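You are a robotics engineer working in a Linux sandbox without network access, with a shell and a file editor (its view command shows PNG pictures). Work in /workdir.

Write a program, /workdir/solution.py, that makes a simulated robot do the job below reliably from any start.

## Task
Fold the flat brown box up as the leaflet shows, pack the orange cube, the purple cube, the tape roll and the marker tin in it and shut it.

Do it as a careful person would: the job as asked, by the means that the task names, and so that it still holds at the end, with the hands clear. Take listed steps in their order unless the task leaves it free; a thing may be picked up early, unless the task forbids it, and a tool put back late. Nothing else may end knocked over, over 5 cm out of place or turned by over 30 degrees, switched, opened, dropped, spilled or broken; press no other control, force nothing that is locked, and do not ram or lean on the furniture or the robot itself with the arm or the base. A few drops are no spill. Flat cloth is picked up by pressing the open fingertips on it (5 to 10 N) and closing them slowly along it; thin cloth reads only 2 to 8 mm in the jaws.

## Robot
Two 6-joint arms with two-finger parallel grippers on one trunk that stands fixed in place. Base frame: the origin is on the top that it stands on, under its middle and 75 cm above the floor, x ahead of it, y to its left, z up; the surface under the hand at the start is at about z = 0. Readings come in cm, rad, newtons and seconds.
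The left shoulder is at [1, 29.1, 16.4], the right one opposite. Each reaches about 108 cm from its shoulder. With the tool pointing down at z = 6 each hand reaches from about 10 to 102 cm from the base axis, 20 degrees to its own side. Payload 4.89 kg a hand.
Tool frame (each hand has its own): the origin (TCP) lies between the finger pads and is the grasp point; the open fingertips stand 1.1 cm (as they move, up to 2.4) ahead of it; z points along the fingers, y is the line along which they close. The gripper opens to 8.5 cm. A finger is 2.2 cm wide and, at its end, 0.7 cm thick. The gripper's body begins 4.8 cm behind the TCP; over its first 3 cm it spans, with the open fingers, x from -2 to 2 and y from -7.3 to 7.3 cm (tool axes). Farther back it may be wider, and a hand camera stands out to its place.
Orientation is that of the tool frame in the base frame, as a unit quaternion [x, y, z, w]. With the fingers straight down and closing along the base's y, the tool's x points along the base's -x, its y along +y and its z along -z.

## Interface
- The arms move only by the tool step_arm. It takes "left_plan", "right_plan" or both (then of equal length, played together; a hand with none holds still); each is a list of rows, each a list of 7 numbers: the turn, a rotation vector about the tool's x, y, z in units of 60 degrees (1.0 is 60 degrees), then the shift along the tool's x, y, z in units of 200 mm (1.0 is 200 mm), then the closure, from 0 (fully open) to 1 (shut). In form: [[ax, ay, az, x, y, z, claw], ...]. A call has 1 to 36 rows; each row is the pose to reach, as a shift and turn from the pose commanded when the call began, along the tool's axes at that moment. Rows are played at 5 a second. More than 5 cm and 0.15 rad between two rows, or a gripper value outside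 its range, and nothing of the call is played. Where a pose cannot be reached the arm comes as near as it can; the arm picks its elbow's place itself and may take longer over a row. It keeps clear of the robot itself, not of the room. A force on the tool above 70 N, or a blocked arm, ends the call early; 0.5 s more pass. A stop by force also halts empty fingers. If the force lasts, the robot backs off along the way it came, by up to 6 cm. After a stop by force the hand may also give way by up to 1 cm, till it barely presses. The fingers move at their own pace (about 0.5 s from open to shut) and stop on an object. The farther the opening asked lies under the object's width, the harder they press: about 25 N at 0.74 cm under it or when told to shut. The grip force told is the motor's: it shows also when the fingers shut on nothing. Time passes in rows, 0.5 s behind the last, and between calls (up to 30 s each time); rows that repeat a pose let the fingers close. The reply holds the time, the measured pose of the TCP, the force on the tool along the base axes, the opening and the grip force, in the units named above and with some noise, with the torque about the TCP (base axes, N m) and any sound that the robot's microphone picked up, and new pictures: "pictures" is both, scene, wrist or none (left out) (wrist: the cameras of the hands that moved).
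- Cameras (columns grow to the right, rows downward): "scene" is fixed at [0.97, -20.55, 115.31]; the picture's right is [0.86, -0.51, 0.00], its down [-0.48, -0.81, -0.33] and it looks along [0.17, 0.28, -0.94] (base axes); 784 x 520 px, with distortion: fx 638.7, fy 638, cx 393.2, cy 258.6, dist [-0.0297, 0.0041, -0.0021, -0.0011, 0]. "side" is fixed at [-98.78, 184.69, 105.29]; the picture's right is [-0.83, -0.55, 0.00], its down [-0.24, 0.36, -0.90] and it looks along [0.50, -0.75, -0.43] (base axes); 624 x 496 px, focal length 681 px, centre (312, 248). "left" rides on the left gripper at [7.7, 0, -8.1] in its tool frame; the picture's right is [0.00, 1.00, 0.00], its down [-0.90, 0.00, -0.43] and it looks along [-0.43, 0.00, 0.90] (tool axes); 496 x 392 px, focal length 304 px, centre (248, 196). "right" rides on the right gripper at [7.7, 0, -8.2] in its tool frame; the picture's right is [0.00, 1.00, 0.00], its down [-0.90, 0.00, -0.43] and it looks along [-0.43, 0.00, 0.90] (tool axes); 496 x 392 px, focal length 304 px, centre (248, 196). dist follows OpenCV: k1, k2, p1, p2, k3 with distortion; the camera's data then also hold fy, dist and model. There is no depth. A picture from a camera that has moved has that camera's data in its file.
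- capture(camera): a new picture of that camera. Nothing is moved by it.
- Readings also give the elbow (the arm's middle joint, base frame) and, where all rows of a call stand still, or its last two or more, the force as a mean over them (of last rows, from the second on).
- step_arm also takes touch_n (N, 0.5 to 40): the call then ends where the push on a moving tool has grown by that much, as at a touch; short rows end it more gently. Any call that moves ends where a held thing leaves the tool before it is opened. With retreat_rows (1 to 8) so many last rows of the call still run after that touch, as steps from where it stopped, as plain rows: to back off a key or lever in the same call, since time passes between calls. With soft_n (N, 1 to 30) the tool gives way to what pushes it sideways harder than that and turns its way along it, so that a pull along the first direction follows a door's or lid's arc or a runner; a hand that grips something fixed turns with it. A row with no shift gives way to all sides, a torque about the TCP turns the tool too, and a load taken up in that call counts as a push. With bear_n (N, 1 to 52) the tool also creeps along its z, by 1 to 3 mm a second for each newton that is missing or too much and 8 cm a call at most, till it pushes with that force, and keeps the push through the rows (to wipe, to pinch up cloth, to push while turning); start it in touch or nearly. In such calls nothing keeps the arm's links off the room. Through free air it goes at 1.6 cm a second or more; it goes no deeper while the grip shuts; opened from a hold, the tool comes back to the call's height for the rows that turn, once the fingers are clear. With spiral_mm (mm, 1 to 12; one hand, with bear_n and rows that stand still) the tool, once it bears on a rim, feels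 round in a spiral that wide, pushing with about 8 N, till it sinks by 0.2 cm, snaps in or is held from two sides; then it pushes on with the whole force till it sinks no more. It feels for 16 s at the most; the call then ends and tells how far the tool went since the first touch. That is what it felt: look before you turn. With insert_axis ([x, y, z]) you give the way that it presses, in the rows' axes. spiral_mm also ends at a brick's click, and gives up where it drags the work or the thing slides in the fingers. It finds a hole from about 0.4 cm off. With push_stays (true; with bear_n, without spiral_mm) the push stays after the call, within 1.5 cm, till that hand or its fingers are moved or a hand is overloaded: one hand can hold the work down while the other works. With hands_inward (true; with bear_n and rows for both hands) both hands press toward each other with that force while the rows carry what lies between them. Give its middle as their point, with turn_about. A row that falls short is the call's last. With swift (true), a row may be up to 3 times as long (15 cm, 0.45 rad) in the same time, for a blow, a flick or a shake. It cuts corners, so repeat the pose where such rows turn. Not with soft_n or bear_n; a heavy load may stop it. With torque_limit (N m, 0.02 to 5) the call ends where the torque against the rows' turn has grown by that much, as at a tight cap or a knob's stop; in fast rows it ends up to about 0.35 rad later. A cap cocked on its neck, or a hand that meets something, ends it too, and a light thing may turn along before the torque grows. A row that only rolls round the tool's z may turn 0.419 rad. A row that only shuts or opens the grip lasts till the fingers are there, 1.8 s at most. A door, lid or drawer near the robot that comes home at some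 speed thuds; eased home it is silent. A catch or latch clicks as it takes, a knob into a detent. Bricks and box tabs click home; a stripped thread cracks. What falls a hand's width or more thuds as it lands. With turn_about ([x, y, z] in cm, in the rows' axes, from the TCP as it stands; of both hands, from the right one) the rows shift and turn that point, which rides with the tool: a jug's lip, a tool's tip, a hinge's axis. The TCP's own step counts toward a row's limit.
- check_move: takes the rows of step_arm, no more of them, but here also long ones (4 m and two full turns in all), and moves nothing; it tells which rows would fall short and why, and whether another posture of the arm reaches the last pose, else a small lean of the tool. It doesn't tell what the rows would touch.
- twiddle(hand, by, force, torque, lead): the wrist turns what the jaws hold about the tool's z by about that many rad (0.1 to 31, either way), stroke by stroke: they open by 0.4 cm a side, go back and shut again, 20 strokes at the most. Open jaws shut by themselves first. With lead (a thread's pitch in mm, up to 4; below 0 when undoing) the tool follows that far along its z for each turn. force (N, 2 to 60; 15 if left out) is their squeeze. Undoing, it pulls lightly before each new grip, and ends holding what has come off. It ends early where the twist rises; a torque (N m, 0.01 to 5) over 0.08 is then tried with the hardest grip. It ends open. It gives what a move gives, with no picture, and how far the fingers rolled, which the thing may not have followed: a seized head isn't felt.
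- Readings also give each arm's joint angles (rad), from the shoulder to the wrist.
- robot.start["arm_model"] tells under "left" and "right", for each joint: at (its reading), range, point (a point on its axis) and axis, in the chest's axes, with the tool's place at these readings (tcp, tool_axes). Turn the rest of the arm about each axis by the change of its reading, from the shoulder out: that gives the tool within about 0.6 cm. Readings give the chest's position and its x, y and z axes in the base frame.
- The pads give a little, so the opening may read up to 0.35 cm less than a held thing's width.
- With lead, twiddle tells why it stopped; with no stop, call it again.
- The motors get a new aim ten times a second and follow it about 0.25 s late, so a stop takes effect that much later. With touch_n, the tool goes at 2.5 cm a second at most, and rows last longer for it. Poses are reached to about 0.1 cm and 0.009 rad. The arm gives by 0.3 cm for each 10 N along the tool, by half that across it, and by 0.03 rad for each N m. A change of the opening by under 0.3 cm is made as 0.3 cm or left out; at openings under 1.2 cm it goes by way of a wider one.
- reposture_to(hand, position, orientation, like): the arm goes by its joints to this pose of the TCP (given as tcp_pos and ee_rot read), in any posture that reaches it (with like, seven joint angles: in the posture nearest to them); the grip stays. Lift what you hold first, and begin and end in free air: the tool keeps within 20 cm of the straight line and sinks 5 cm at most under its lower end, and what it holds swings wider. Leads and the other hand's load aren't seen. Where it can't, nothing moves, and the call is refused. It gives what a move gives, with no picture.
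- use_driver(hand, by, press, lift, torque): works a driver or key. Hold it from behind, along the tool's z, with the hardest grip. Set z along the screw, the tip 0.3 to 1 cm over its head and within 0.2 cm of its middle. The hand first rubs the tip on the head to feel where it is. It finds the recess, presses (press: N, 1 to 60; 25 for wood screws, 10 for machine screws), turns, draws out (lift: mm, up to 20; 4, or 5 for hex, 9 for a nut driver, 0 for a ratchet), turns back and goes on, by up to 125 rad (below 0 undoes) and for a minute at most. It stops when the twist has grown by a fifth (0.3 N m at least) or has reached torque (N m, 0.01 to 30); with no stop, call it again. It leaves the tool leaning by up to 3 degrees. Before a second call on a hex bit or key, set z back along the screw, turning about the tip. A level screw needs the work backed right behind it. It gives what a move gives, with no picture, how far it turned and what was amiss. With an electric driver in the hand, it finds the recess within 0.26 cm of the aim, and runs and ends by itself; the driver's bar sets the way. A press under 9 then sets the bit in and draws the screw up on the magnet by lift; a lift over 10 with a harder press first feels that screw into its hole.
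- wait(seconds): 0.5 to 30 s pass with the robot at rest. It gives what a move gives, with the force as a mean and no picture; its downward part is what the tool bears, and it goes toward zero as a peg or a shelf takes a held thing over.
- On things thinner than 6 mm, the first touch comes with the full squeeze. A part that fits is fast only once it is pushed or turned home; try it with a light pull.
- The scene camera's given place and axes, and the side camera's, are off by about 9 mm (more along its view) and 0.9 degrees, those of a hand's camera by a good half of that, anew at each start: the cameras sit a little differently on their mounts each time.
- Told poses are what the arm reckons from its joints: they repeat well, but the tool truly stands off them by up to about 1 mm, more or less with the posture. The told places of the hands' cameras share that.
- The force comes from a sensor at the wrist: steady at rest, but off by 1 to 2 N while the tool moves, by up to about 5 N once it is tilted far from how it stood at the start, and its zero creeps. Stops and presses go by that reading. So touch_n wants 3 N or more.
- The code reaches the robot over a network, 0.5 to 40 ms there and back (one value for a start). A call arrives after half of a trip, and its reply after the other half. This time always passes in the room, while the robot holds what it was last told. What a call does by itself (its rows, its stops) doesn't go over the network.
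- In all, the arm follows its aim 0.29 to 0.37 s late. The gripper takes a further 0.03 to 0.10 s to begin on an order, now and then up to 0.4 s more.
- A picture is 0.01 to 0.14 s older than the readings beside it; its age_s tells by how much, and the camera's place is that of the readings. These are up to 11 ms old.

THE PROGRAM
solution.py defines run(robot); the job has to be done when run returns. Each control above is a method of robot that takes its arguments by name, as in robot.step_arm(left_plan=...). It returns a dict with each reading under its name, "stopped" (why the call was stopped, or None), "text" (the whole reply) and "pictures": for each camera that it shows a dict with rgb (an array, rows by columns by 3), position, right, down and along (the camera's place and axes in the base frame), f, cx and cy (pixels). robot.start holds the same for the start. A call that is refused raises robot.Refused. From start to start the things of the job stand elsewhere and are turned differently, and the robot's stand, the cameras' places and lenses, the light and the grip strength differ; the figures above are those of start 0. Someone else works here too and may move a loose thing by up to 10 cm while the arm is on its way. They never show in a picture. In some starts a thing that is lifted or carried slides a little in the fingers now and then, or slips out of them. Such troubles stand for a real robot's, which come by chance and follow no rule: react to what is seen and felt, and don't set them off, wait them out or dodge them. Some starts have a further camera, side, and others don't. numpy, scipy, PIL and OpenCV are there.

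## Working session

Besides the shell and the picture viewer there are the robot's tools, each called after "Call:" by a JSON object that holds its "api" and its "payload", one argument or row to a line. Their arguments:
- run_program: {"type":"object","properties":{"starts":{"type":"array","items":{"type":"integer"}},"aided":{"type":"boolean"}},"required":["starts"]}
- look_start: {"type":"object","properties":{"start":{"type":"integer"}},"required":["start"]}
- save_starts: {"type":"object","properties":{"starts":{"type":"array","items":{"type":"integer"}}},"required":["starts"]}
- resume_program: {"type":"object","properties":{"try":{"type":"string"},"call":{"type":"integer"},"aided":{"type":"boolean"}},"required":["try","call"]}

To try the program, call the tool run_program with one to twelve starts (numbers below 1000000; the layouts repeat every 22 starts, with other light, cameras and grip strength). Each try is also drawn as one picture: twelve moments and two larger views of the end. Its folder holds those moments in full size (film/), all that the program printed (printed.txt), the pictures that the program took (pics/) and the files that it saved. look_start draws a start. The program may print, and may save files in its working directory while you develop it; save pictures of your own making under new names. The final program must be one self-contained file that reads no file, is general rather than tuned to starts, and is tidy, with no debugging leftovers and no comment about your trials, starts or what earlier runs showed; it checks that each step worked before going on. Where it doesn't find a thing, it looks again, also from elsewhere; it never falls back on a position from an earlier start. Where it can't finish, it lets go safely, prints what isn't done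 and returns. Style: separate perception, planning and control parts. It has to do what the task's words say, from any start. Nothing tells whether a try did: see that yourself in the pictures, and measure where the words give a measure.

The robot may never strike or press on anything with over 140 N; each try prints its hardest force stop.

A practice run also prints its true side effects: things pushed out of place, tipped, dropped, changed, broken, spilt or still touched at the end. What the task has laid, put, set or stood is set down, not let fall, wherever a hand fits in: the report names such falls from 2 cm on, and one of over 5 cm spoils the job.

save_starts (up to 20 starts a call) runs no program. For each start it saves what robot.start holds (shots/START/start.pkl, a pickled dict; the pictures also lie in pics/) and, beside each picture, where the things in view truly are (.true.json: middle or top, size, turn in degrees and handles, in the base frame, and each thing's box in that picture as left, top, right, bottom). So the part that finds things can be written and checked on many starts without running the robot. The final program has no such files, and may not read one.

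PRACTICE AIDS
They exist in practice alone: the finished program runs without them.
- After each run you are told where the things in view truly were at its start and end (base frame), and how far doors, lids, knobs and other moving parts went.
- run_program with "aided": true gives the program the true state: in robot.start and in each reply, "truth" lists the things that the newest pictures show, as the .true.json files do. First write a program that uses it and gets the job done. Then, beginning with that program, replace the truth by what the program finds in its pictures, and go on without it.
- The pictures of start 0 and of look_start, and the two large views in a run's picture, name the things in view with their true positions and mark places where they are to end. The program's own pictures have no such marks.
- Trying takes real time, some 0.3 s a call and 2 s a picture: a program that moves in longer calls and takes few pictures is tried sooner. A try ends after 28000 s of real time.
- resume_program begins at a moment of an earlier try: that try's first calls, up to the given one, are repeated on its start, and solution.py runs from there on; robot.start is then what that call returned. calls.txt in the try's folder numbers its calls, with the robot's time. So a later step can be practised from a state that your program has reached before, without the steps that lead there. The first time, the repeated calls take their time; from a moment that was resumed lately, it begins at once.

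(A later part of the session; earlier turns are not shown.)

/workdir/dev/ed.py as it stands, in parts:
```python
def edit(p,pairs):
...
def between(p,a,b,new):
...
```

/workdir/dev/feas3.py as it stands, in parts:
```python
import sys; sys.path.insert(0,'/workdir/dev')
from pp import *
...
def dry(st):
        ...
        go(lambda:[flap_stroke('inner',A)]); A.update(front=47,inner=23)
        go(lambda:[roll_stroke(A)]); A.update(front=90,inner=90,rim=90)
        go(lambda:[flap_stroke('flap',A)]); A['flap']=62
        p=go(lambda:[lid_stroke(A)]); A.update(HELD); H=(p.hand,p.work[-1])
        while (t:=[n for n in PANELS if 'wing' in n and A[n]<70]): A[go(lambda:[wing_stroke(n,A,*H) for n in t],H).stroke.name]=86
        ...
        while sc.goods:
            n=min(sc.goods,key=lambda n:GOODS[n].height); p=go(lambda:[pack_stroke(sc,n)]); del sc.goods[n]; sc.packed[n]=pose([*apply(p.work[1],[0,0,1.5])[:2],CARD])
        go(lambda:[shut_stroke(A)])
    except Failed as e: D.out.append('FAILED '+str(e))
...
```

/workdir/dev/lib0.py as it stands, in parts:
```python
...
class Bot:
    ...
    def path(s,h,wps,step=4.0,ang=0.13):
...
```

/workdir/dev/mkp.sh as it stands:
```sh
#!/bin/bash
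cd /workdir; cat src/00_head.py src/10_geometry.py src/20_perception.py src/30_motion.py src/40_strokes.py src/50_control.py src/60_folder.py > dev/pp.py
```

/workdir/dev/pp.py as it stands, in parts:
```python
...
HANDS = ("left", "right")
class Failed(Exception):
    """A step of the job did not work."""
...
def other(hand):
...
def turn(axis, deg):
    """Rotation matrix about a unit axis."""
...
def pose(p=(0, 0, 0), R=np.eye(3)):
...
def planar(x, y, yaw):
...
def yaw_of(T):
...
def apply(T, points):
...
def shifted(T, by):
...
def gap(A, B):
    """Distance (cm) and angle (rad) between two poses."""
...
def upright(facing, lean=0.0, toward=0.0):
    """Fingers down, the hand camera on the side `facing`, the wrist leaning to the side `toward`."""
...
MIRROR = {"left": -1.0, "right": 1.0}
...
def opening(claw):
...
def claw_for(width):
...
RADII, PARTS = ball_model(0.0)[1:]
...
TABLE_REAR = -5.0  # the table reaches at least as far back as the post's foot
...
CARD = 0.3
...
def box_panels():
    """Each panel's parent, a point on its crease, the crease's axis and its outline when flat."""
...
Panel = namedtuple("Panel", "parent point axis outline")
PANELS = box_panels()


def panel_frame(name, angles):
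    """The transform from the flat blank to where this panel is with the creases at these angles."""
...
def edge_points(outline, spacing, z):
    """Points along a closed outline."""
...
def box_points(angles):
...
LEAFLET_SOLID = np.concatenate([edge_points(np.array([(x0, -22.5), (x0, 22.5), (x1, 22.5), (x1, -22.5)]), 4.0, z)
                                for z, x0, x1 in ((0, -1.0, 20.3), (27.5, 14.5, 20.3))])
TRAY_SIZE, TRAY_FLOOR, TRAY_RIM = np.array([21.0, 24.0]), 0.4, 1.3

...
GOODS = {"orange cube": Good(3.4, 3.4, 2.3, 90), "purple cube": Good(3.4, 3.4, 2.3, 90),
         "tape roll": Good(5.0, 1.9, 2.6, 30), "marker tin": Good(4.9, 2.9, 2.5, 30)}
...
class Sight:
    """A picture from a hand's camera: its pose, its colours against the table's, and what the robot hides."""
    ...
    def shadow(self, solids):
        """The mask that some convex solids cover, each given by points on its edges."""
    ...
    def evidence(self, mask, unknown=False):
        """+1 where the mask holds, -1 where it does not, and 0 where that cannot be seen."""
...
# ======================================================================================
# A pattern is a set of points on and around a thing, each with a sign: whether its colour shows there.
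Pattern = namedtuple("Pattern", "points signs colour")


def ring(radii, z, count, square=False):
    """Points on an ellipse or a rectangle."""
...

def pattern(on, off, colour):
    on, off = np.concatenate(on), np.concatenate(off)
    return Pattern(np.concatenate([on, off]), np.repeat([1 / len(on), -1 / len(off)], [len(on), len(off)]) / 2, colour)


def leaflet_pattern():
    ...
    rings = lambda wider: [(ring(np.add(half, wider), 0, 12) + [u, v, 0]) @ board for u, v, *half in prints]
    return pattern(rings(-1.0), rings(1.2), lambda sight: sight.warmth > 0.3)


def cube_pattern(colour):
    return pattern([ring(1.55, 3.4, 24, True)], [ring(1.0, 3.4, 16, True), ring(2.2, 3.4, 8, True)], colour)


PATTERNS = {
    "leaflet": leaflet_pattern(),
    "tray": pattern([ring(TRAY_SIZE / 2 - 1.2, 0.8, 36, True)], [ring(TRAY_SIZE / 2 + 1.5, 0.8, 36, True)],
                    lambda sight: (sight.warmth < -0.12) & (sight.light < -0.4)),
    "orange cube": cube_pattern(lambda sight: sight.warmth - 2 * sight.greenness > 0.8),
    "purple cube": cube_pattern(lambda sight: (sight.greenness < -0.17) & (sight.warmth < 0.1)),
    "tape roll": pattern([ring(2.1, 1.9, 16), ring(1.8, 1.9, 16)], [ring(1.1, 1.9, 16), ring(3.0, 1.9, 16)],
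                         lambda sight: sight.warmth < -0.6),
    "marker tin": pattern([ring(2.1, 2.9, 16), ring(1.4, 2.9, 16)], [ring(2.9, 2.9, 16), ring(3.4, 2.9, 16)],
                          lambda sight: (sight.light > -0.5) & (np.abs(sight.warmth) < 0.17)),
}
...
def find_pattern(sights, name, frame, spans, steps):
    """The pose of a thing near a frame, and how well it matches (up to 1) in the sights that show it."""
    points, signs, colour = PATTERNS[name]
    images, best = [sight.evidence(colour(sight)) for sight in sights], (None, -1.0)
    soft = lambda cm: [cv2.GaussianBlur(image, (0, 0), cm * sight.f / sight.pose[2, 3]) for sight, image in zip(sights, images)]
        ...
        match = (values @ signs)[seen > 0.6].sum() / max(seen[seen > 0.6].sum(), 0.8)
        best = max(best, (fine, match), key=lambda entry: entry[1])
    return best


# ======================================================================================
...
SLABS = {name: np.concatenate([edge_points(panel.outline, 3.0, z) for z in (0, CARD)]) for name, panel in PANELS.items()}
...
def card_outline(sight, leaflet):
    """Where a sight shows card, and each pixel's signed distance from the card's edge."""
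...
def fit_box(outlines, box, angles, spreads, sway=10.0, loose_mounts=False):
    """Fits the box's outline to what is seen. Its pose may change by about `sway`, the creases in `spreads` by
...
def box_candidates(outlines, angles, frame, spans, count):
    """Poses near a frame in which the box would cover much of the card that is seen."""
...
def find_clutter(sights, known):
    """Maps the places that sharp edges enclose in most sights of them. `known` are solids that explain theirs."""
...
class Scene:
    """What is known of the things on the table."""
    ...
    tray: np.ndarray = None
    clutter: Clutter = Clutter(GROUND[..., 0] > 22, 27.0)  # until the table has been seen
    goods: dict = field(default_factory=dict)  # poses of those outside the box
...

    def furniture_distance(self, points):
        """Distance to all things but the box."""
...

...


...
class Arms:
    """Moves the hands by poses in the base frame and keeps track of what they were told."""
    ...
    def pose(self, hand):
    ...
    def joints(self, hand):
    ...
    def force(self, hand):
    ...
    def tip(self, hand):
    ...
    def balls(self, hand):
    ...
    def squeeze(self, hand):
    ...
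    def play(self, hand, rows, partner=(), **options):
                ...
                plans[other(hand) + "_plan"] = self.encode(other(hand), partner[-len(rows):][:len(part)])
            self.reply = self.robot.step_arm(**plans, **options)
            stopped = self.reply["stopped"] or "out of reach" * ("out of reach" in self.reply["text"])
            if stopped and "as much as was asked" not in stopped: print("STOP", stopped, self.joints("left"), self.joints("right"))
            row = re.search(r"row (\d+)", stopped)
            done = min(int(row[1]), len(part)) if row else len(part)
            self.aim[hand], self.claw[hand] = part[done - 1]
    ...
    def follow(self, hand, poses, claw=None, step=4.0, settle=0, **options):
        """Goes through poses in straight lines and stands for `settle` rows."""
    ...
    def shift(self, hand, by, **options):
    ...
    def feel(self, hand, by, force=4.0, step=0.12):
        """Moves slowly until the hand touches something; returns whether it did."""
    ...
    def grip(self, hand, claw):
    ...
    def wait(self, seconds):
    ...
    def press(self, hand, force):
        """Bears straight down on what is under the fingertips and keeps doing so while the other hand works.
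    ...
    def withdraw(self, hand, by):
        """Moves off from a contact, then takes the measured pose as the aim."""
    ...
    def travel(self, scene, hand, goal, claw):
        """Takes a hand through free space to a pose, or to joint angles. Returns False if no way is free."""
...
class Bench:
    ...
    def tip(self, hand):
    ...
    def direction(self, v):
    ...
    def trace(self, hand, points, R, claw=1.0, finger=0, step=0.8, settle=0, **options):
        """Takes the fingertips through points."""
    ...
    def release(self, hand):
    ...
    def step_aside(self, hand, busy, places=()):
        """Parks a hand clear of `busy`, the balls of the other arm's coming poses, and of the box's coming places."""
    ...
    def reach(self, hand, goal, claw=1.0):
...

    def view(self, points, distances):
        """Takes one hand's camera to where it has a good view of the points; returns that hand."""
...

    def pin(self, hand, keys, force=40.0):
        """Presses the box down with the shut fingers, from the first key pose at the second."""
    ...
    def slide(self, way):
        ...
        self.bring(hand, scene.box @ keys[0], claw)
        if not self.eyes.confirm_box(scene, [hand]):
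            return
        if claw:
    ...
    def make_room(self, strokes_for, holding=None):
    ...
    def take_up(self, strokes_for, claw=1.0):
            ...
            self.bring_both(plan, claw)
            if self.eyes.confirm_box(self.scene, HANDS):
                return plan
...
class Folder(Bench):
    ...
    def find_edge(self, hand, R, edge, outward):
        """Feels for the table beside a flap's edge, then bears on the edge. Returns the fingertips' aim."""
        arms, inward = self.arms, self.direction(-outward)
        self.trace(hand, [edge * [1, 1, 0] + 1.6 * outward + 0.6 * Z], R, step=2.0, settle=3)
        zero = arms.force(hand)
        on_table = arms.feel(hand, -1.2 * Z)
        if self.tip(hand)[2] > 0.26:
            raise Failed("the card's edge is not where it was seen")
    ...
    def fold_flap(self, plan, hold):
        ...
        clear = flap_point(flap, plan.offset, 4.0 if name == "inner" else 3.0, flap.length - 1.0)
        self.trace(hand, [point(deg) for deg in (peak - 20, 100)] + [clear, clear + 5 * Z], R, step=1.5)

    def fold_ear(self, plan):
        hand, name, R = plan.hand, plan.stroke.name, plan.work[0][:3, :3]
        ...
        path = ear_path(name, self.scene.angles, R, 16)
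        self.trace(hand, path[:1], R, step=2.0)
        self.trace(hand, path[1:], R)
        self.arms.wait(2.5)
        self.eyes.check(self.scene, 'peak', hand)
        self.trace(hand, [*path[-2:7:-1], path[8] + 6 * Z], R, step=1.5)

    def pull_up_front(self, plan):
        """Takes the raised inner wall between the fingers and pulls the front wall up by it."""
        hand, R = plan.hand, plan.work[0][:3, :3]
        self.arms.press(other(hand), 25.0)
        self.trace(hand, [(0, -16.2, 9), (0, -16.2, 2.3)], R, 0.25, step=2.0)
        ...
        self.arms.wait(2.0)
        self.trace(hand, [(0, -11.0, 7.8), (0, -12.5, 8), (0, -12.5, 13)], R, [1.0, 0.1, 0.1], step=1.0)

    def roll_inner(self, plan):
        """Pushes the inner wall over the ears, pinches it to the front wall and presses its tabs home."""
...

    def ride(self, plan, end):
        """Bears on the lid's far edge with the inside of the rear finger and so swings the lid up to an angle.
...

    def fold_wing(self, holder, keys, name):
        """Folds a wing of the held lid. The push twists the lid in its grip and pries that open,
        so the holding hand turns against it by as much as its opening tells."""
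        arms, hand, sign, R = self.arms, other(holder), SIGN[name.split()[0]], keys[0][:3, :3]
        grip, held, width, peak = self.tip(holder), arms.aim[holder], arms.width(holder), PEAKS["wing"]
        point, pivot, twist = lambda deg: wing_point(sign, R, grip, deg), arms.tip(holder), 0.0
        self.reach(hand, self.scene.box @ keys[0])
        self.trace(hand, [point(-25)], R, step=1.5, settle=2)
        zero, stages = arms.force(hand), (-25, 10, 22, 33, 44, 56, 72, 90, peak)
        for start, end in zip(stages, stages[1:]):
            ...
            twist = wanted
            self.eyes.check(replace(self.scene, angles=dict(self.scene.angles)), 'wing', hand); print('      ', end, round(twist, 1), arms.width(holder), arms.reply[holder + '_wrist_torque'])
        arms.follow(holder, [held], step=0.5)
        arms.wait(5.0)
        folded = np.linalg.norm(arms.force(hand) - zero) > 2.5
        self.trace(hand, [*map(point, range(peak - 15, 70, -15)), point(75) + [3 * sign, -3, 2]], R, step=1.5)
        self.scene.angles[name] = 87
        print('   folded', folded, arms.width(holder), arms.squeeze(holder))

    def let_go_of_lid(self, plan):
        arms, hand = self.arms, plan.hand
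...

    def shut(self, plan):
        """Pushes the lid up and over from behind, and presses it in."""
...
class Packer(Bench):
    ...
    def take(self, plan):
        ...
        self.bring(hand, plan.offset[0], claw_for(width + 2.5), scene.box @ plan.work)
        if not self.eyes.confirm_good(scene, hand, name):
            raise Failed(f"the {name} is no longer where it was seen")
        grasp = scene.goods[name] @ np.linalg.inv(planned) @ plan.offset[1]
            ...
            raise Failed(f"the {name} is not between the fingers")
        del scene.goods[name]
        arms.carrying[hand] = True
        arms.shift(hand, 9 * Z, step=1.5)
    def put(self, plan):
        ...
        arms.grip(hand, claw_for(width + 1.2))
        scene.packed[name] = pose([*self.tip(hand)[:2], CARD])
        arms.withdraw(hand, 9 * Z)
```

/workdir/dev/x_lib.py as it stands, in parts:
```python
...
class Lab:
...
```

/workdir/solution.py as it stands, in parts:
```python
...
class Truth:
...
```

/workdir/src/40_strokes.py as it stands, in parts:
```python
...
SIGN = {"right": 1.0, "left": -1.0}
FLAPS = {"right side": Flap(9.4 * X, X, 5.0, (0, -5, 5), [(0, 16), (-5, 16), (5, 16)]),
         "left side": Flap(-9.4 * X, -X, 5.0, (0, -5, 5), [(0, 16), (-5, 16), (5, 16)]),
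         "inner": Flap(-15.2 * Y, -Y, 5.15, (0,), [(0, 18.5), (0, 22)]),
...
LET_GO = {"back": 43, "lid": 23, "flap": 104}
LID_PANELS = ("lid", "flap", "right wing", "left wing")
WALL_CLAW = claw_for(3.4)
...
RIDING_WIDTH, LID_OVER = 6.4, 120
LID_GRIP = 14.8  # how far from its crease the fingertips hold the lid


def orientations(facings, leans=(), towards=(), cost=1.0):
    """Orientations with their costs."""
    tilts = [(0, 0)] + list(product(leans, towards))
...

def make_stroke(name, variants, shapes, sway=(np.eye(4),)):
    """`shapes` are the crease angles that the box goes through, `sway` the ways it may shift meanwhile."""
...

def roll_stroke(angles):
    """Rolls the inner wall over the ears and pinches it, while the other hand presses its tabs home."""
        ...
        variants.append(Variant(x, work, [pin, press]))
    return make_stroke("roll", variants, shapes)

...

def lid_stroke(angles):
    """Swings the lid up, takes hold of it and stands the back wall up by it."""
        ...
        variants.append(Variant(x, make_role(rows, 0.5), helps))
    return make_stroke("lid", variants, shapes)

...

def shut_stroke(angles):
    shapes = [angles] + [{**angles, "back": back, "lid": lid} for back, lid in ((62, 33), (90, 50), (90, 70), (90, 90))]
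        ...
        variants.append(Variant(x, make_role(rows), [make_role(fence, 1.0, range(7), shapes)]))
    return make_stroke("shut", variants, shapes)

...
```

View /workdir/view/a.png

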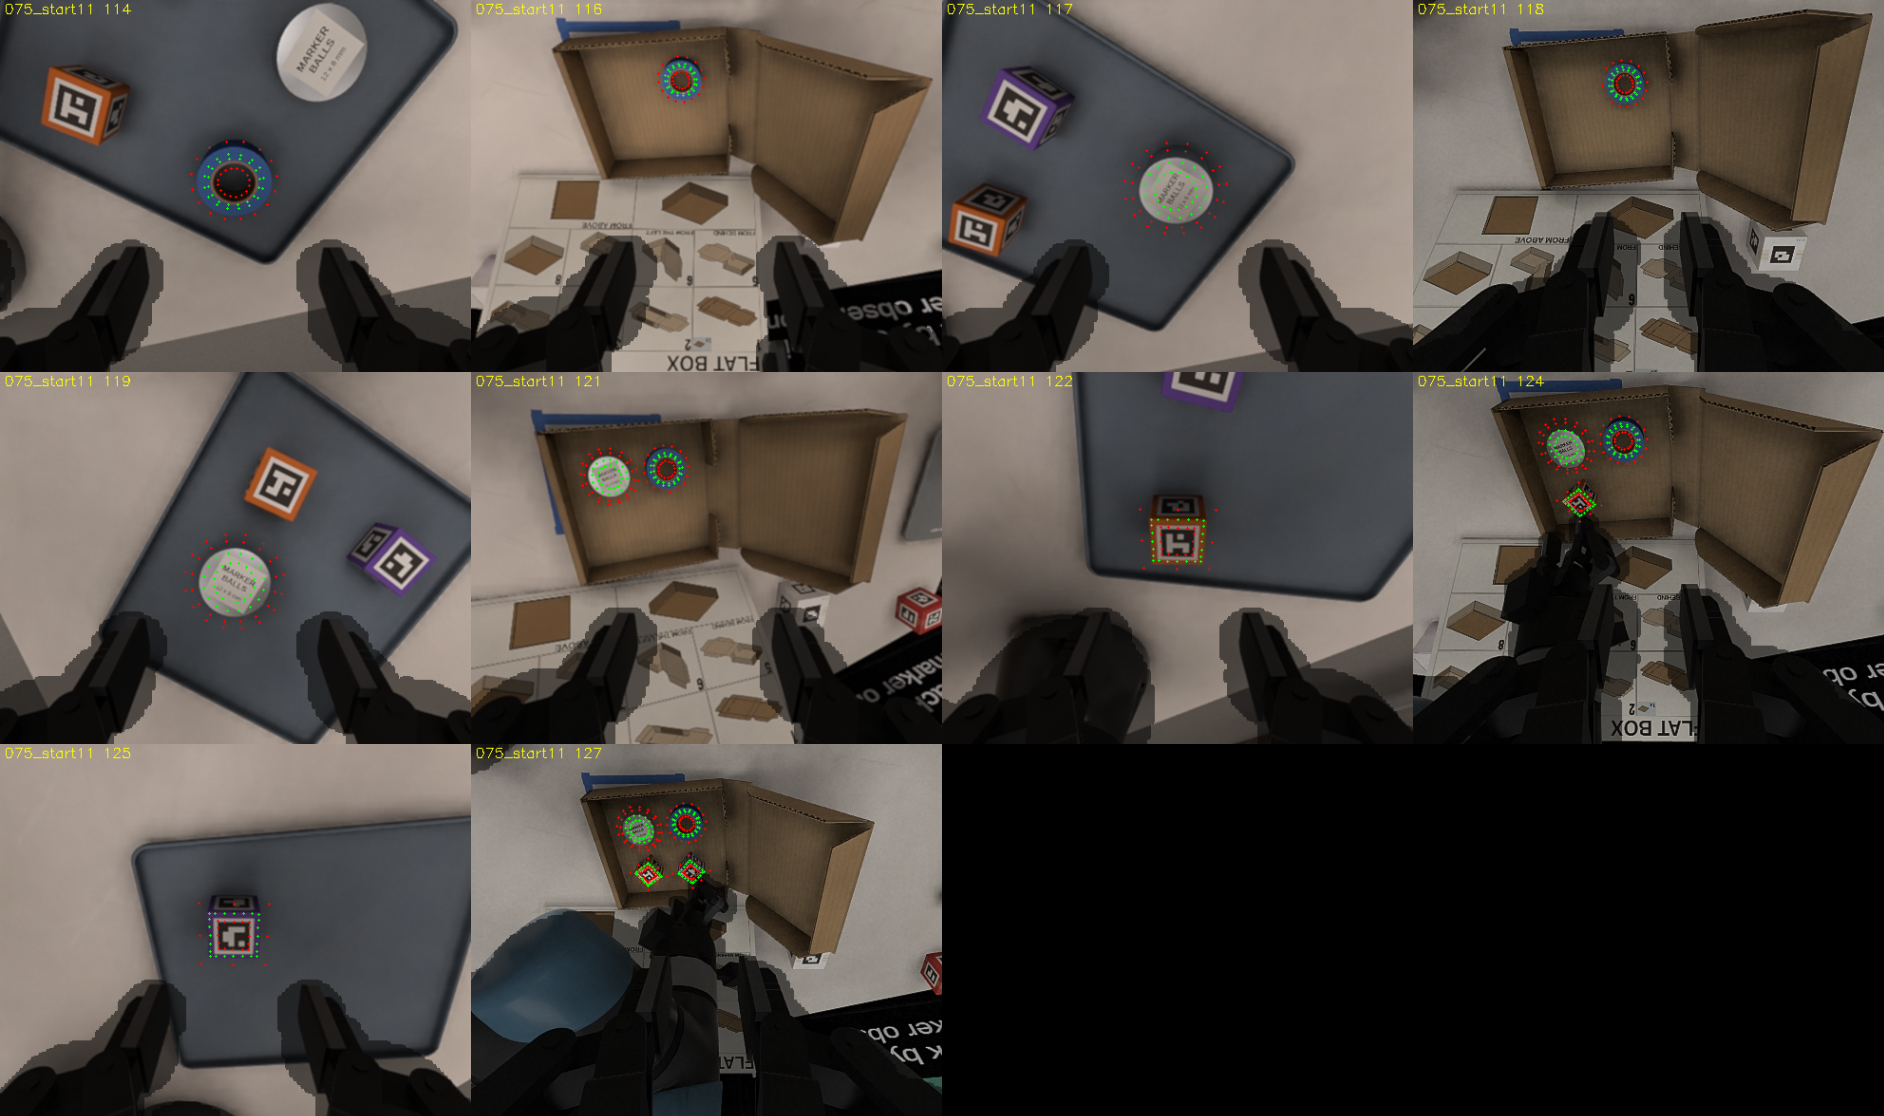

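```bash
cd /workdir; cat > src/55_eyes.py <<'EOF'
# ======================================================================================
# Perception: keeping the scene up to date
# ======================================================================================
CARRIED = np.concatenate([ring(3.0, z, 8) for z in (-1.0, 3.0)])
TRAY_SOLID = np.concatenate([ring(TRAY_SIZE / 2, z, 24, True) for z in (0, 3.8)])


class Eyes:
    """Takes pictures with the hands' cameras and enters what they show into the scene."""

    def __init__(self, robot, arms, scene):
        self.robot, self.arms, self.scene = robot, arms, scene
        self.mounts, self.neutral = dict.fromkeys(HANDS, np.eye(4)), dict.fromkeys(HANDS)

    def look(self, hand):
        picture = self.robot.capture(camera=hand)["pictures"][hand]
        sight = Sight(hand, picture, self.mounts[hand], [self.arms.balls(each) for each in HANDS], self.neutral[hand])
        sight.hidden |= sight.shadow([apply(self.arms.pose(each), CARRIED) for each in HANDS if self.arms.carrying[each]])
        self.neutral[hand] = sight.neutral
        return sight

    def find_furniture(self, sights):
        """Finds the leaflet, the flat blank, the tray and the clutter; returns whether all were found.
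        The blank's known outline also shows how the cameras truly sit on their mounts."""
        scene = self.scene
        leaflet = find_pattern(sights, "leaflet", planar(44, 0, 0), (27, 48, 60), (1.5, 1.5, 5))
        outlines = [card_outline(sight, leaflet) for sight in sights]
        fit = max((fit_box(outlines, box, scene.angles, {}, loose_mounts=True)
                   for box in box_candidates(outlines, scene.angles, planar(25, 0, 0), (26, 50, 180), 4)), key=lambda fit: fit.overlap)
        print('   survey fit', round(fit.agreement, 2), round(fit.overlap, 2), fit.length)
        if leaflet is None or fit.agreement < 0.85 or fit.length < 200:
            return False
        self.mounts = {hand: self.mounts[hand] @ fit.mounts[hand] for hand in HANDS}
        for sight in sights:
            sight.pose = sight.pose @ fit.mounts[sight.hand]
        scene.box, scene.leaflet = fit.box, find_pattern(sights, "leaflet", leaflet, (2, 2, 5), (1, 1, 2.5))
        scene.tray = find_pattern(sights, "tray", planar(28, 0, 0), (30, 85, 90), (2, 2, 9))
        if scene.leaflet is None or scene.tray is None:
            return False
        scene.clutter = find_clutter(sights, [apply(leaflet, LEAFLET_SOLID), apply(scene.tray, TRAY_SOLID)]
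                                     + [apply(scene.box, slab) for slab in SLABS.values()])
        return True

    def find_box(self, sights, outcomes):
        """Finds where the box lies and which outcome, a set of crease angles, it shows. Creases that are
        far from that outcome are entered as they are seen. Returns whether the sights bear the result out."""
        scene, outlines = self.scene, [card_outline(sight, self.scene.leaflet) for sight in sights]
        watched = {name: 25.0 for outcome in outcomes for name in outcome if name != "rim"}
        shapes = [{**scene.angles, **outcome} for outcome in outcomes or [{}]]
        sound = lambda fit: fit.agreement > 0.75 and fit.overlap > 0.8 and fit.length > 35

        def best_fit(boxes):
            fits = [(fit_box(outlines, box, angles, {**slack(angles), **watched}), angles) for box in boxes for angles in shapes]
            return max(fits, key=lambda both: both[0].overlap - 0.0005 * departure(both[0].angles, both[1]))

        fit, angles = best_fit([scene.box])
        if not sound(fit) or fit.agreement < 0.85:
            fit, angles = best_fit([scene.box, *box_candidates(outlines, shapes[0], scene.box, (14, 14, 48), 3)])
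        print('   fit', round(fit.agreement, 2), round(fit.overlap, 2), fit.length, {n: round(fit.angles[n]) for n in watched})
        if sound(fit):
            scene.angles.update(angles, **{name: fit.angles[name] for name in watched if abs(fit.angles[name] - angles[name]) > 11})
            scene.box = fit_box(outlines, fit.box, scene.angles, slack(scene.angles)).box
        return sound(fit)

    def confirm_box(self, hands):
        """Refines the box's place from close by; returns False if it is not where it was thought to be."""
        scene = self.scene
        outlines = [card_outline(self.look(hand), scene.leaflet) for hand in hands]
        fit = fit_box(outlines, scene.box, scene.angles, slack(scene.angles), sway=0.2)
        distance, angle = gap(scene.box, fit.box)
        print('   confirm', round(fit.agreement, 2), round(fit.overlap, 2), fit.length, round(distance, 2), round(np.degrees(angle), 1))
        if fit.length < 12:
            return fit.overlap > 0.6
        if fit.agreement < 0.6 or distance + 15 * angle > 1.5:
            return False
        scene.box = fit.box
        return True

    def find_good(self, sights, name, near, span):
        """Looks for a good within `span` of a pose; returns whether it is there."""
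        scene, turns = self.scene, 45 * (GOODS[name].period == 90)
        found = find_pattern(sights, name, shifted(near, (GOODS_LEVEL - near[2, 3]) * Z), (span, span, turns), (0.6, 0.6, 10))
        if found is not None:
            scene.forget(name)
            inside = np.linalg.inv(scene.box) @ found
            if np.abs(inside[:2, 3]).max() < 9:
                scene.packed[name] = inside
            else:
                scene.goods[name] = found
        return found is not None


def slack(angles):
    """How far the creases that bear a raised panel may be off their reckoned angles."""
    return {name: 4.0 for name, panel in PANELS.items() if name != "rim" and (angles[name] or "ear" in name and angles[panel.parent])}


def departure(angles, expected):
    return max(abs(angles[name] - expected[name]) for name in PANELS)


EOF
cat > src/70_job.py <<'EOF'


# ======================================================================================
# The job
# ======================================================================================
# Two rounds of survey poses for the left hand: x, y, the camera's side, and the wrist's lean toward the robot.
SURVEYS = [[(30, 25, 0, 0), (38, 30, 180, 10), (28, 48, 90, 0), (26, 62, 90, 0), (30, 60, 0, 0), (24, 22, 270, 0)],
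           [(30, 15, 45, 0), (34, 18, 180, 15), (36, 35, 0, 0), (40, 55, 180, 5), (22, 72, 0, 0), (30, 45, 270, 0)]]
SURVEY_HEIGHT = 42.0

# For each stroke, the crease angles that it should leave, then those that it leaves when it goes wrong halfway.
OUTCOMES = {"right side": [{"right side": 84}], "left side": [{"left side": 84}],
            "inner": [{"front": 47, "rim": 2, "inner": 23}, {"front": 0, "rim": 2, "inner": 65}],
            "roll": [{"front": 90, "rim": 90, "inner": 90}, {"front": 60, "rim": 30, "inner": 70}],
            "flap": [{"flap": 60}],
            "lid": [{**LET_GO, "right wing": right, "left wing": left} for right, left in product((86, 0), repeat=2)]
            + [{"back": 0, "lid": 50}],
            "shut": [{"back": 90, "lid": 90}, {"back": 70, "lid": 50}]}


class Job(Folder, Packer):
    """The steps of the job, each checked and repeated if it did not work."""

    def survey(self):
        """Looks over the table and finds the things of the job."""
        arms, scene, eyes = self.arms, self.scene, self.eyes
        for hand in HANDS:
            arms.shift(hand, (SURVEY_HEIGHT + 2 - arms.pose(hand)[2, 3]) * Z)
        for spots in SURVEYS:
            sights = []
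            for hand, (x, y, facing, lean) in product(HANDS, spots):
                side = -MIRROR[hand]
                if arms.travel(scene, hand, pose((x, side * y, SURVEY_HEIGHT), upright(side * facing, lean, 180)), 0.0):
                    sights.append(eyes.look(hand))
            if eyes.find_furniture(sights):
                break
        else:
            raise Failed("the flat box, its leaflet and the tray were not all found")
        unseen = [name for name in GOODS if not eyes.find_good(sights, name, scene.tray, 16)]
        for name in unseen:
            self.search(name, scene.tray)
        blank = apply(scene.box, box_points(scene.angles)[::4])
        for hand, again in product(HANDS, (False, True)):
            with suppress(Failed):
                sights.append(eyes.look(self.view(blank, (34, 40), [hand], again)))
        if not eyes.find_furniture(sights):
            self.inspect()

    def work(self, todo, stroke_for, act, claw=1.0):
        """Makes strokes, and looks at what each did, until `todo` names none."""
        angles, trouble = self.scene.angles, "it does not stay folded"
        for _ in range(len(todo()) + 3):
            before, name = dict(angles), todo()[0]
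            try:
                plan = self.take_up(lambda: [stroke_for(each, angles) for each in todo()], claw)
                name = plan.stroke.name
                act(plan)
            except Failed as error:
                trouble = error
                print('RETRY', error)
                self.back_off()
            outcomes = OUTCOMES.get(name, [])
            self.inspect(*outcomes, *[{key: before[key] for key in outcome} for outcome in outcomes[:1]])
            if not todo():
                return
        raise Failed(f"{name}: {trouble}")

    def unfolded(self, names, least=70):
        return [name for name in names if self.scene.angles[name] < least]

    def fold_body(self):
        self.work(lambda: self.unfolded(SIDES), flap_stroke, lambda plan: self.fold_flap(plan, 6.0))
        self.work(lambda: self.unfolded(EARS), ear_stroke, self.fold_ear)
        self.work(lambda: ["inner"] * len(self.unfolded(["front"], 30)), flap_stroke, self.raise_front)
        self.work(lambda: ["roll"] * bool(self.unfolded(["front", "rim"], 80)), roll_stroke, self.roll_inner)

    def fold_lid(self):
        self.work(lambda: self.unfolded(["flap"], 40), flap_stroke, lambda plan: self.fold_flap(plan, 3.0))
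        self.work(lambda: ["lid"] * bool(self.unfolded(WINGS)), lid_stroke, self.fold_back_and_wings, claw_for(RIDING_WIDTH))

    def pack(self):
        scene = self.scene
        for _ in range(12):
            if not scene.goods:
                self.count_goods()
            if not scene.goods:
                break
            name = next(name for name in GOODS if name in scene.goods)
            near = scene.goods[name]
            try:
                plan = self.make_room(lambda: [pack_stroke(scene, name)])
                print('pack', name, plan.hand, round(plan.room, 1), round(plan.score, 1), 't', round(self.arms.reply['time_s']))
                self.take(plan)
                self.put(plan)
            except Failed as error:
                print('RETRY', error)
                near = next((self.arms.pose(hand) for hand in HANDS if self.arms.carrying[hand]), near)
                self.back_off()
                self.search(name, planar(*near[:2, 3], 0))
        if len(scene.packed) < len(GOODS):
            raise Failed("not in the box: " + ", ".join(name for name in GOODS if name not in scene.packed))

    def close(self):
        self.work(lambda: ["shut"] * bool(self.unfolded(["back", "lid"], 80)), shut_stroke, self.shut)


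def run(robot):
    arms, scene = Arms(robot), Scene()
    job = Job(arms, scene, Eyes(robot, arms, scene))
    steps = [("find the things", job.survey), ("fold the box's walls", job.fold_body), ("fold its lid", job.fold_lid),
             ("pack the goods", job.pack), ("shut the box", job.close)]
    for done, (_, step) in enumerate(steps):
        try:
            step()
        except Failed as error:
            with suppress(Failed):
                job.back_off()
            print(f"Stopped, because {error}. Not done:", "; ".join(name for name, _ in steps[done:]))
            return
    print("The box is folded, packed and shut.")
EOF
cat > /tmp/e3.py <<'EOF'
import sys; sys.path.insert(0,'/workdir/dev')
from ed import *
P='src/20_perception.py'
edit(P,[
('''# A pattern is a set of points on and around a thing, each with a sign: whether its colour shows there.
Pattern = namedtuple("Pattern", "points signs colour")''','''# A pattern is a set of points on and around a thing, each with a sign: whether its colour shows there.
# A perfect match counts 1; `least` is what a match must count.
Pattern = namedtuple("Pattern", "points signs colour least")'''),
('def pattern(on, off, colour):','def pattern(on, off, colour, least):'),
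('[len(on), len(off)]) / 2, colour)','[len(on), len(off)]) / 2, colour, least)'),
('lambda sight: sight.warmth > 0.3)','lambda sight: sight.warmth > 0.3, 0.5)'),
('ring(2.2, 3.4, 8, True)], colour)','ring(2.2, 3.4, 8, True)], colour, 0.4)'),
('(sight.light < -0.4)),','(sight.light < -0.4), 0.6),'),
('lambda sight: sight.warmth < -0.6),\n    "marker','lambda sight: sight.warmth < -0.6, 0.4),\n    "marker'),
('(np.abs(sight.warmth) < 0.17)),','(np.abs(sight.warmth) < 0.17), 0.62),'),
('''    """The pose of a thing near a frame, and how well it matches (up to 1) in the sights that show it."""
    points, signs, colour = PATTERNS[name]
    images, best = [sight.evidence(colour(sight)) for sight in sights], (None, -1.0)''','''    """The pose of a thing near a frame, judged by the sights that show that place; None if it is not there."""
    points, signs, colour, least = PATTERNS[name]
    images, best = [sight.evidence(colour(sight)) for sight in sights], (None, least)'''),
('''key=lambda entry: entry[1])
    return best
''','''key=lambda entry: entry[1])
    print('   pattern', name, round(best[1], 2))
    return best[0]
'''),
])
edit('src/10_geometry.py',[
('TRAY_SIZE, TRAY_FLOOR, TRAY_RIM = np.array([21.0, 24.0]), 0.4, 1.3','TRAY_SIZE, TRAY_RIM = np.array([21.0, 24.0]), 1.3\nGOODS_LEVEL = 0.35  # the height of the tray\'s floor and of the box\'s'),
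('PANELS = box_panels()\n','PANELS = box_panels()\nSIDES, EARS, WINGS = ([name for name in PANELS if name.endswith(kind)] for kind in ("side", "ear", "wing"))\n'),
])
edit('src/30_motion.py',[
('GROUND[..., 0] > 22','GROUND[..., 0] > 32'),
('''    def furniture_distance(self''','''    def forget(self, name):
        self.goods.pop(name, None)
        self.packed.pop(name, None)

    def furniture_distance(self'''),
])
edit('src/40_strokes.py',[
('def roll_stroke(angles):','def roll_stroke(name, angles):'),('make_stroke("roll", ','make_stroke(name, '),
('def lid_stroke(angles):','def lid_stroke(name, angles):'),('make_stroke("lid", ','make_stroke(name, '),
('def shut_stroke(angles):','def shut_stroke(name, angles):'),('make_stroke("shut", ','make_stroke(name, '),
])
edit('src/50_control.py',[
('''            self.reply = self.robot.step_arm(**plans, **options)
''','''            try:
                self.reply = self.robot.step_arm(**plans, **options)
            except self.robot.Refused as refusal:
                raise Failed(f"a move was refused ({refusal})") from None
'''),
])
F='src/60_folder.py'
between(F,'    def view(','    def pin(','''    def back_off(self):
        """After a mishap: sets down what is carried, lets go of the box and lifts both hands."""
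        arms = self.arms
        for hand in HANDS:
            self.release(hand)
        for hand in HANDS:
            if arms.carrying[hand]:
                arms.carrying[hand] = False
                if arms.width(hand) > 1.5:
                    arms.feel(hand, -arms.tip(hand)[2] * Z, step=0.4)
            if arms.width(hand) > 0.12 and arms.squeeze(hand) > 3:
                arms.grip(hand, claw_for(arms.width(hand) + 2.0))
            if arms.tip(hand)[2] < 26:
                arms.withdraw(hand, 7 * Z)

    def view(self, points, distances, hands=HANDS, elsewhere=False):
        """Takes one hand's camera to where it has a good view of the points; returns that hand.
        If it is to look from `elsewhere`, the hand has to turn well away from how it stands."""
        arms = self.arms
        for hand in HANDS:
            self.release(hand)
        for attempt in range(3):
            views = []
            for hand in hands:
                found = plan_views(self.scene, hand, arms.joints(hand), arms.claw[hand], arms.balls(other(hand)), points, distances)
                views += [view for view in found if not elsewhere or gap(view[2], arms.pose(hand))[1] > 1.3][:3]
            for merit, hand, goal in sorted(views, key=lambda view: -view[0]):
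                if (merit > 0.5 or attempt == 2) and arms.travel(self.scene, hand, goal, arms.claw[hand]):
                    return hand
            nearest = sorted(HANDS, key=lambda hand: np.linalg.norm((arms.tip(hand) - points.mean(0))[:2]))[attempt == 0]
            with suppress(Failed):
                self.step_aside(nearest, [np.linspace(points.mean(0), points.mean(0) + 60 * Z, len(RADII))])
        raise Failed("no hand gets a view")

    def inspect(self, *outcomes):
        """Looks at the box, and updates where it lies and which of these sets of crease angles it shows."""
        angles, sights = self.scene.angles, []
        points = [box_points(angles)[::6]] + [apply(panel_frame(name, angles), edge_points(PANELS[name].outline, 1.5, 0))
                                              for outcome in outcomes[:1] for name in outcome]
        for attempt in range(4):
            hand = self.view(apply(self.scene.box, np.concatenate(points)), (34, 42, 50)[attempt // 2:], elsewhere=attempt > 0)
            sights = sights[-1:] + [self.eyes.look(hand)]
            if self.eyes.find_box(sights, outcomes):
                return
        raise Failed("the box is not seen as it should be")

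''')
edit(F,[
('if not self.eyes.confirm_box(scene, [hand]):\n            return','if not self.eyes.confirm_box([hand]):\n            return'),
('self.eyes.confirm_box(self.scene, HANDS)','self.eyes.confirm_box(HANDS)'),
('''        arms, inward = self.arms, self.direction(-outward)
''','''        arms, inward = self.arms, self.direction(-outward)
        if edge[2] > 1.3:
            self.trace(hand, [edge + 2.5 * outward - 0.9 * Z], R, step=2.0)
            return edge + FINGER * outward - 0.9 * Z
'''),
('''        self.trace(hand, [point(deg) for deg in (peak - 20, 100)] + [clear, clear + 5 * Z], R, step=1.5)
''','''        self.trace(hand, [point(deg) for deg in (peak - 20, 100)] + [clear, clear + 5 * Z], R, step=1.5)
        self.scene.angles[name] = 0.55 * peak
'''),
('''        self.trace(hand, path[:1], R, step=2.0)
        self.trace(hand, path[1:], R)
        self.arms.wait(2.5)
''','''        self.trace(hand, path[:1], R, step=2.0, settle=3)
        zero = self.arms.force(hand)
        self.trace(hand, path[1:], R)
        self.arms.wait(2.5)
        print('   ear push', np.linalg.norm(self.arms.force(hand) - zero).round(1))
        if np.linalg.norm(self.arms.force(hand) - zero) > 2.2:
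            self.scene.angles[name] = 84
'''),
('''    def pull_up_front(self, plan):
        """Takes the raised inner wall between the fingers and pulls the front wall up by it."""
        hand, R = plan.hand, plan.work[0][:3, :3]
''','''    def raise_front(self, plan):
        """Bends the inner wall up, takes it between the fingers and pulls the front wall up by it."""
        hand, R = plan.hand, plan.work[0][:3, :3]
        self.fold_flap(plan, 0.5)
'''),
('''R, [1.0, 0.1, 0.1], step=1.0)
''','''R, [1.0, 0.1, 0.1], step=1.0)
        self.scene.angles.update(front=47, inner=23)
'''),
])
between(F,'    def ride(','    def fold_wing','''    def ride(self, plan):
        """Bears on the lid's far edge with the inside of the rear finger and so swings the lid up and over.
        Returns the hand's orientation without the lean that the ride adds."""
        arms, hand, box = self.arms, plan.hand, self.scene.box
        points, leans = riding_way(self.scene.angles)
        R = turn(X, leans[0]) @ plan.work[0][:3, :3]
        poses = np.array([box @ riding_pose(R, point + plan.offset * X, lean) for point, lean in zip(points, leans)])
        self.pin(other(hand), plan.helps[0])
        arms.follow(hand, [box @ plan.work[1]], step=2.0, settle=1)
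        if not arms.feel(hand, -0.7 * Z):
            droop = np.interp(apply(box, points[0])[0], [TABLE_REAR - 20, TABLE_REAR - 9], [1.0, -0.05])
            arms.shift(hand, -droop * Z)
        arms.shift(hand, self.direction(-2.0 * Y), step=0.5, settle=1)
        t=arms.feel(hand, self.direction(-1.6 * Y), 5.0); print('   bears',t,box[:3,:3].T@(arms.aim[hand]-poses[0])[:3,3])
        fading = np.clip(1.5 - np.arange(len(poses)) / 10, 0, 1)[:, None]
        self.eyes.check(self.scene, 'on', hand)
        arms.follow(hand, shifted(poses, fading * ((arms.aim[hand] - poses[0])[:3, 3] + self.direction(-0.05 * Y))), step=1.5, settle=2)
        self.eyes.check(self.scene, 'ridden', hand)
        return R

    def take_lid(self, plan):
        """Squeezes the flap to the upright lid, which folds it. Returns the hand's orientation."""
        arms, hand, rest = self.arms, plan.hand, dict(self.scene.angles)
        R = self.ride(plan)
        self.scene.angles["lid"] = max(rest["lid"], 50 - rest["back"])
        arms.press(other(hand), 25.0)
        for deg, depth, lean, width in SQUEEZING:
            goal = self.scene.box @ riding_pose(R, behind_lid(rest, deg, depth) + plan.offset * X, lean, width)
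            arms.follow(hand, [goal], claw_for(width), step=0.4, settle=2)
            if arms.width(hand) > width + 0.7:
                raise Failed("the flap does not fold between the fingers")
        for _ in range(3):
            arms.grip(hand, 1.0)
            print('   grip', arms.width(hand), arms.squeeze(hand))
            if arms.squeeze(hand) > 12:
                break
            arms.grip(hand, claw_for(1.3))
        self.check_lid(hand)
        return R

    def check_lid(self, holder):
        if not 0.45 < self.arms.width(holder) < 1.6:
            raise Failed("the lid is not between the fingers")

    def fold_back_and_wings(self, plan):
        """Stands the back wall up by the lid, and keeps hold of the lid while the other hand folds its wings."""
        arms, scene, hand, hold = self.arms, self.scene, plan.hand, plan.work[-1]
        backs = np.arange(82, scene.angles["back"] * 1.3, -6)[::-1]
        R = self.take_lid(plan)
        try:
            arms.follow(hand, [scene.box @ raising_pose(R, plan.offset, back) for back in backs], step=0.7)
            arms.wait(8.0)
            self.eyes.check(self.scene, 'back up', hand)
            arms.follow(hand, [scene.box @ raising_pose(R, plan.offset, 66), scene.box @ hold], step=0.7)
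            scene.angles.update(HELD)
            self.release(other(hand))
            hold = shifted(hold, 0.5 * Z)
            arms.follow(hand, [scene.box @ hold], step=0.5)
            self.eyes.check(self.scene, 'held', hand)
            for _ in range(4):
                wings = [name for name in WINGS if scene.angles[name] < 70]
                if wings:
                    self.check_lid(hand)
                    self.fold_wing(self.make_room(lambda: [wing_stroke(name, scene.angles, hand, hold) for name in wings], (hand, hold)))
            arms.shift(hand, -0.8 * Z, step=0.3)
            arms.grip(hand, claw_for(3.0))
            arms.withdraw(hand, 6 * Z)
        finally:
            scene.angles.update(LET_GO)

''')
edit(F,[
('    def fold_wing(self, holder, keys, name):','    def fold_wing(self, plan):'),
('''        arms, hand, sign, R = self.arms, other(holder), SIGN[name.split()[0]], keys[0][:3, :3]
''','''        arms, holder, name, keys = self.arms, plan.hand, plan.stroke.name, plan.helps[0]
        hand, sign, R = other(holder), SIGN[name.split()[0]], keys[0][:3, :3]
        print('wing', name, round(plan.room, 1), round(plan.score, 1), 't', round(self.arms.reply['time_s']))
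'''),
('''        self.reach(hand, self.scene.box @ keys[0])
        self.trace(hand, [point(-25)]''','''        self.reach(hand, self.scene.box @ keys[0])
        self.check_lid(holder)
        self.trace(hand, [point(-25)]'''),
('''            self.eyes.check(replace(self.scene, angles=dict(self.scene.angles)), 'wing', hand); print('      ', end, round(twist, 1), arms.width(holder), arms.reply[holder + '_wrist_torque'])
''','''            print('      ', end, round(twist, 1), arms.width(holder), end='')
'''),
('''        folded = np.linalg.norm(arms.force(hand) - zero) > 2.5
''','''        self.eyes.check(self.scene, 'wing', hand); print('   wing push', np.linalg.norm(arms.force(hand) - zero).round(1))
        if np.linalg.norm(arms.force(hand) - zero) > 2.5:
            self.scene.angles[name] = 86
'''),
('''        self.scene.angles[name] = 87
        print('   folded', folded, arms.width(holder), arms.squeeze(holder))
''',''),
])
between(F,'    def let_go_of_lid','    def shut(','')
edit(F,[
('''        if not self.eyes.confirm_good(scene, hand, name):
''','''        if not self.eyes.find_good([self.eyes.look(hand)], name, planned, 1.5) or gap(planned, scene.goods[name])[1] > 0.3:
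'''),
('        del scene.goods[name]\n','        scene.forget(name)\n'),
('if not self.eyes.confirm_box(scene, [hand]):\n            self.inspect()','if not self.eyes.confirm_box([hand]):\n            self.inspect()'),
('''        scene.packed[name] = pose([*self.tip(hand)[:2], CARD])
        arms.withdraw(hand, 9 * Z)''','''        spot = planar(*arms.tip(hand)[:2], 0)
        arms.withdraw(hand, 9 * Z)
        if not self.eyes.find_good([self.eyes.look(hand)], name, spot, 5):
            raise Failed(f"the {name} is not where it was set down")

    def search(self, name, near):
        """Looks for a good near a pose, then in the box and on the tray, then all over the table."""
        self.scene.forget(name)
        wide = [planar(x, y, 0) for y in (0, -30, 30, -60, 60) for x in (15, 42)]
        for k, place in enumerate([near, self.scene.box, self.scene.tray, near, *wide]):
            with suppress(Failed):
                hand = self.view(apply(place, ring(11.0, 2.0, 12)), (28, 36), elsewhere=k == 3)
                if self.eyes.find_good([self.eyes.look(hand)], name, place, 20):
                    return
        raise Failed(f"the {name} is nowhere to be seen")

    def count_goods(self):
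        """Makes sure that all goods lie in the box."""
        sight = self.eyes.look(self.view(apply(self.scene.box, ring(9.0, 2.0, 12, True)), (28, 36)))
        for name in [name for name in GOODS if not self.eyes.find_good([sight], name, self.scene.box, 11)]:
            self.search(name, self.scene.box)'''),
])
edit('src/40_strokes.py',[
('''LID_GRIP = 14.8  # how far from its crease the fingertips hold the lid
''','''LID_GRIP = 14.8  # how far from its crease the fingertips hold the lid
# Taking the lid: its slope, the fingertip's depth under its edge, the wrist's lean, and the fingers' opening.
SQUEEZING = [(LID_OVER, 0.8, 25, 3.0), (108, 0.8, 12, 3.0), (98, 1.0, 0, 3.0), (92, 1.5, 0, 2.8), (90, 2.1, 0, 2.4),
             (90, 2.9, 0, 1.6), (90, 18.7 - LID_GRIP, 0, 1.1), (89.7, 18.7 - LID_GRIP, 0, 1.0)]
'''),
])
EOF
python3 /tmp/e3.py
cat > dev/dbg.py <<'EOF'


# ---- development harness ----
import pickle,time
np.set_printoptions(precision=2,suppress=True,linewidth=200)
NAMES={'front wall':'front','wall top':'rim','inner wall':'inner','back wall':'back','lid flap':'flap','right lid wing':'right wing','left lid wing':'left wing'}
def short(n): return n.replace('right ','R').replace('left ','L').replace('front ear','FE').replace('back ear','BE')
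class Spy:
    def __init__(s,robot): s.r=robot; s.start=robot.start; s.Refused=robot.Refused; s.last=None; s.n=0; s.keys=set(robot.start)
    def __getattr__(s,name):
        def call(**k):
            r=getattr(s.r,name)(**k); s.n+=1; s.last=r
            for key in r:
                if key not in s.keys and not re.search('mean force|still pressing|joints allow|truth|stopped|picture',key): print('   KEY',s.n,key,r[key])
            for line in r['text'].split('\n'):
                if re.search('click|thud|sound|heard|crack',line): print('   SOUND',s.n,line[:200])
            return r
        return call
LOG=[]; LAST={}
def report(eyes,tag):
    seen={}; sc=eyes.scene
    for t in eyes.robot.last.get('truth') or []:
        n=t['name']
        if n=='flat brown box' and sc.box is not None:
            d=np.linalg.inv(planar(*t['centre'][:2],t['yaw']))@sc.box; seen['err']=(round(float(d[0,3]),1),round(float(d[1,3]),1),round(float(yaw_of(d))),t['tilt'])
        elif n.startswith('flat brown') and 'now' in t: seen[short(NAMES.get(n[15:],n[15:]))]=t['now']
    ch={k:v for k,v in seen.items() if type(v)==tuple or abs(v-LAST.get(k,0))>1.5}; LAST.update(ch)
    if ch: print('      T',tag,' '.join(f'{k}={v}' for k,v in sorted(ch.items())))
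def spied(name):
    f=getattr(Eyes,name)
    def g(s,*a,**k):
        out=f(s,*a,**k); sc=s.scene
        if name=='look':
            p=dict(s.robot.last['pictures'][a[0]]); p['rgb']=cv2.imencode('.jpg',p['rgb'],[cv2.IMWRITE_JPEG_QUALITY,97,cv2.IMWRITE_JPEG_SAMPLING_FACTOR,cv2.IMWRITE_JPEG_SAMPLING_FACTOR_444])[1]
            import sys; LOG.append(dict(tag=sys._getframe(1).f_code.co_name,call=s.robot.n,hand=a[0],pic=p,truth=s.robot.last.get('truth'),box=sc.box,angles=dict(sc.angles),leaflet=sc.leaflet,tray=sc.tray,goods=dict(sc.goods),packed=dict(sc.packed),mounts=dict(s.mounts),neutral=dict(s.neutral),clutter=sc.clutter.distances<0,carrying=dict(s.arms.carrying),reply={k:v for k,v in s.arms.reply.items() if k not in('pictures','text','truth','arm_model')},claw=dict(s.arms.claw)))
        else:
            if name!='confirm_box' or not out: print('     =',name,out,'call',s.robot.n,'log',len(LOG)-1,sc.box is not None and (sc.box[:2,3].round(1).tolist(),round(yaw_of(sc.box))))
            report(s,name)
        return out
    setattr(Eyes,name,g)
for _n in ('look','find_box','confirm_box','find_furniture'): spied(_n)
def check(s,sc,tag='',h=None):
    box=sc.box; print('  ',tag,apply(np.linalg.inv(box),s.arms.tip(h)).round(1),'F',(box[:3,:3].T@s.arms.force(h)).round(1),'w',s.arms.width(h),'call',s.robot.n)
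    if 'truth' in s.robot.start and tag in CHECKS: s.look(h); report(s,tag)
CHECKS=('ratchet','ridden','back up','held','wing','shut','on')
Eyes.check=check
_run=run
def run(robot):
    t0=time.time()
    try: _run(Spy(robot))
    finally: pickle.dump(LOG,open('log.pkl','wb')); print('real',time.time()-t0)
EOF
cat > dev/mk.sh <<'EOF'
#!/bin/bash
cd /workdir; cat src/*.py > dev/pp.py; cat src/*.py dev/dbg.py ${1:+dev/$1.py} > solution.py; python3 -m py_compile solution.py
EOF
cp dev/mk.sh dev/mkp.sh; bash dev/mk.sh
sed -i "s/roll_stroke(A)/roll_stroke('roll',A)/; s/lid_stroke(A)/lid_stroke('lid',A)/; s/shut_stroke(A)/shut_stroke('shut',A)/; s/n=min(sc.goods,key=lambda n:GOODS\[n\].height)/n=next(n for n in GOODS if n in sc.goods)/" dev/feas3.py
python3 -m pyflakes solution.py 2>&1 | head; cat feas/a.txt | tail -n 2; OMP_NUM_THREADS=1 python3 dev/feas3.py 8
```

```text
python3.13: No module named pyflakes
2 6 27s Rside:r3.0 >(20,15,15) Lside:l2.7 RFE:r3.0 RBE:l3.0 LFE:r3.0 >(12,14,55) LBE:l2.9 inner:r3.0 roll:l3.0 flap:l2.0 >(6,20,90) lid:l2.8 tow(27,18,100) Lwing:l2.4 tow(19,6,30) Rwing:l2.1 tape r:r2.3 marker:l2.0 orange:l2.4 purple:l2.5 >(22,13,80) shut:l1.8
19 7 24s Rside:r1.7 >(20,16,10) Lside:l2.7 RFE:r2.5 RBE:l3.0 LFE:r2.3 >(11,14,55) LBE:l3.0 inner:r3.0 roll:l3.0 >(21,10,70) flap:l3.0 >(9,21,100) lid:l2.8 tow(18,6,30) Rwing:l2.1 tow(23,22,100) Lwing:l2.4 tape r:r1.9 marker:r2.2 >(20,10,65) orange:l2.5 purple:l2.1 shut:l1.7
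8 7 21s Rside:r3.0 >(17,18,25) Lside:l2.7 RFE:r3.0 LFE:r3.0 >(23,10,15) RBE:l3.0 LBE:l3.0 inner:r3.0 roll:r3.0 >(22,13,75) flap:l3.0 lid:l2.8 tow(17,10,20) Rwing:l2.6 tow(23,20,90) Lwing:l1.9 orange:r2.5 purple:r2.5 >(18,15,85) tape r:l1.5 >(22,12,75) marker:l2.0 shut:l1.8
```

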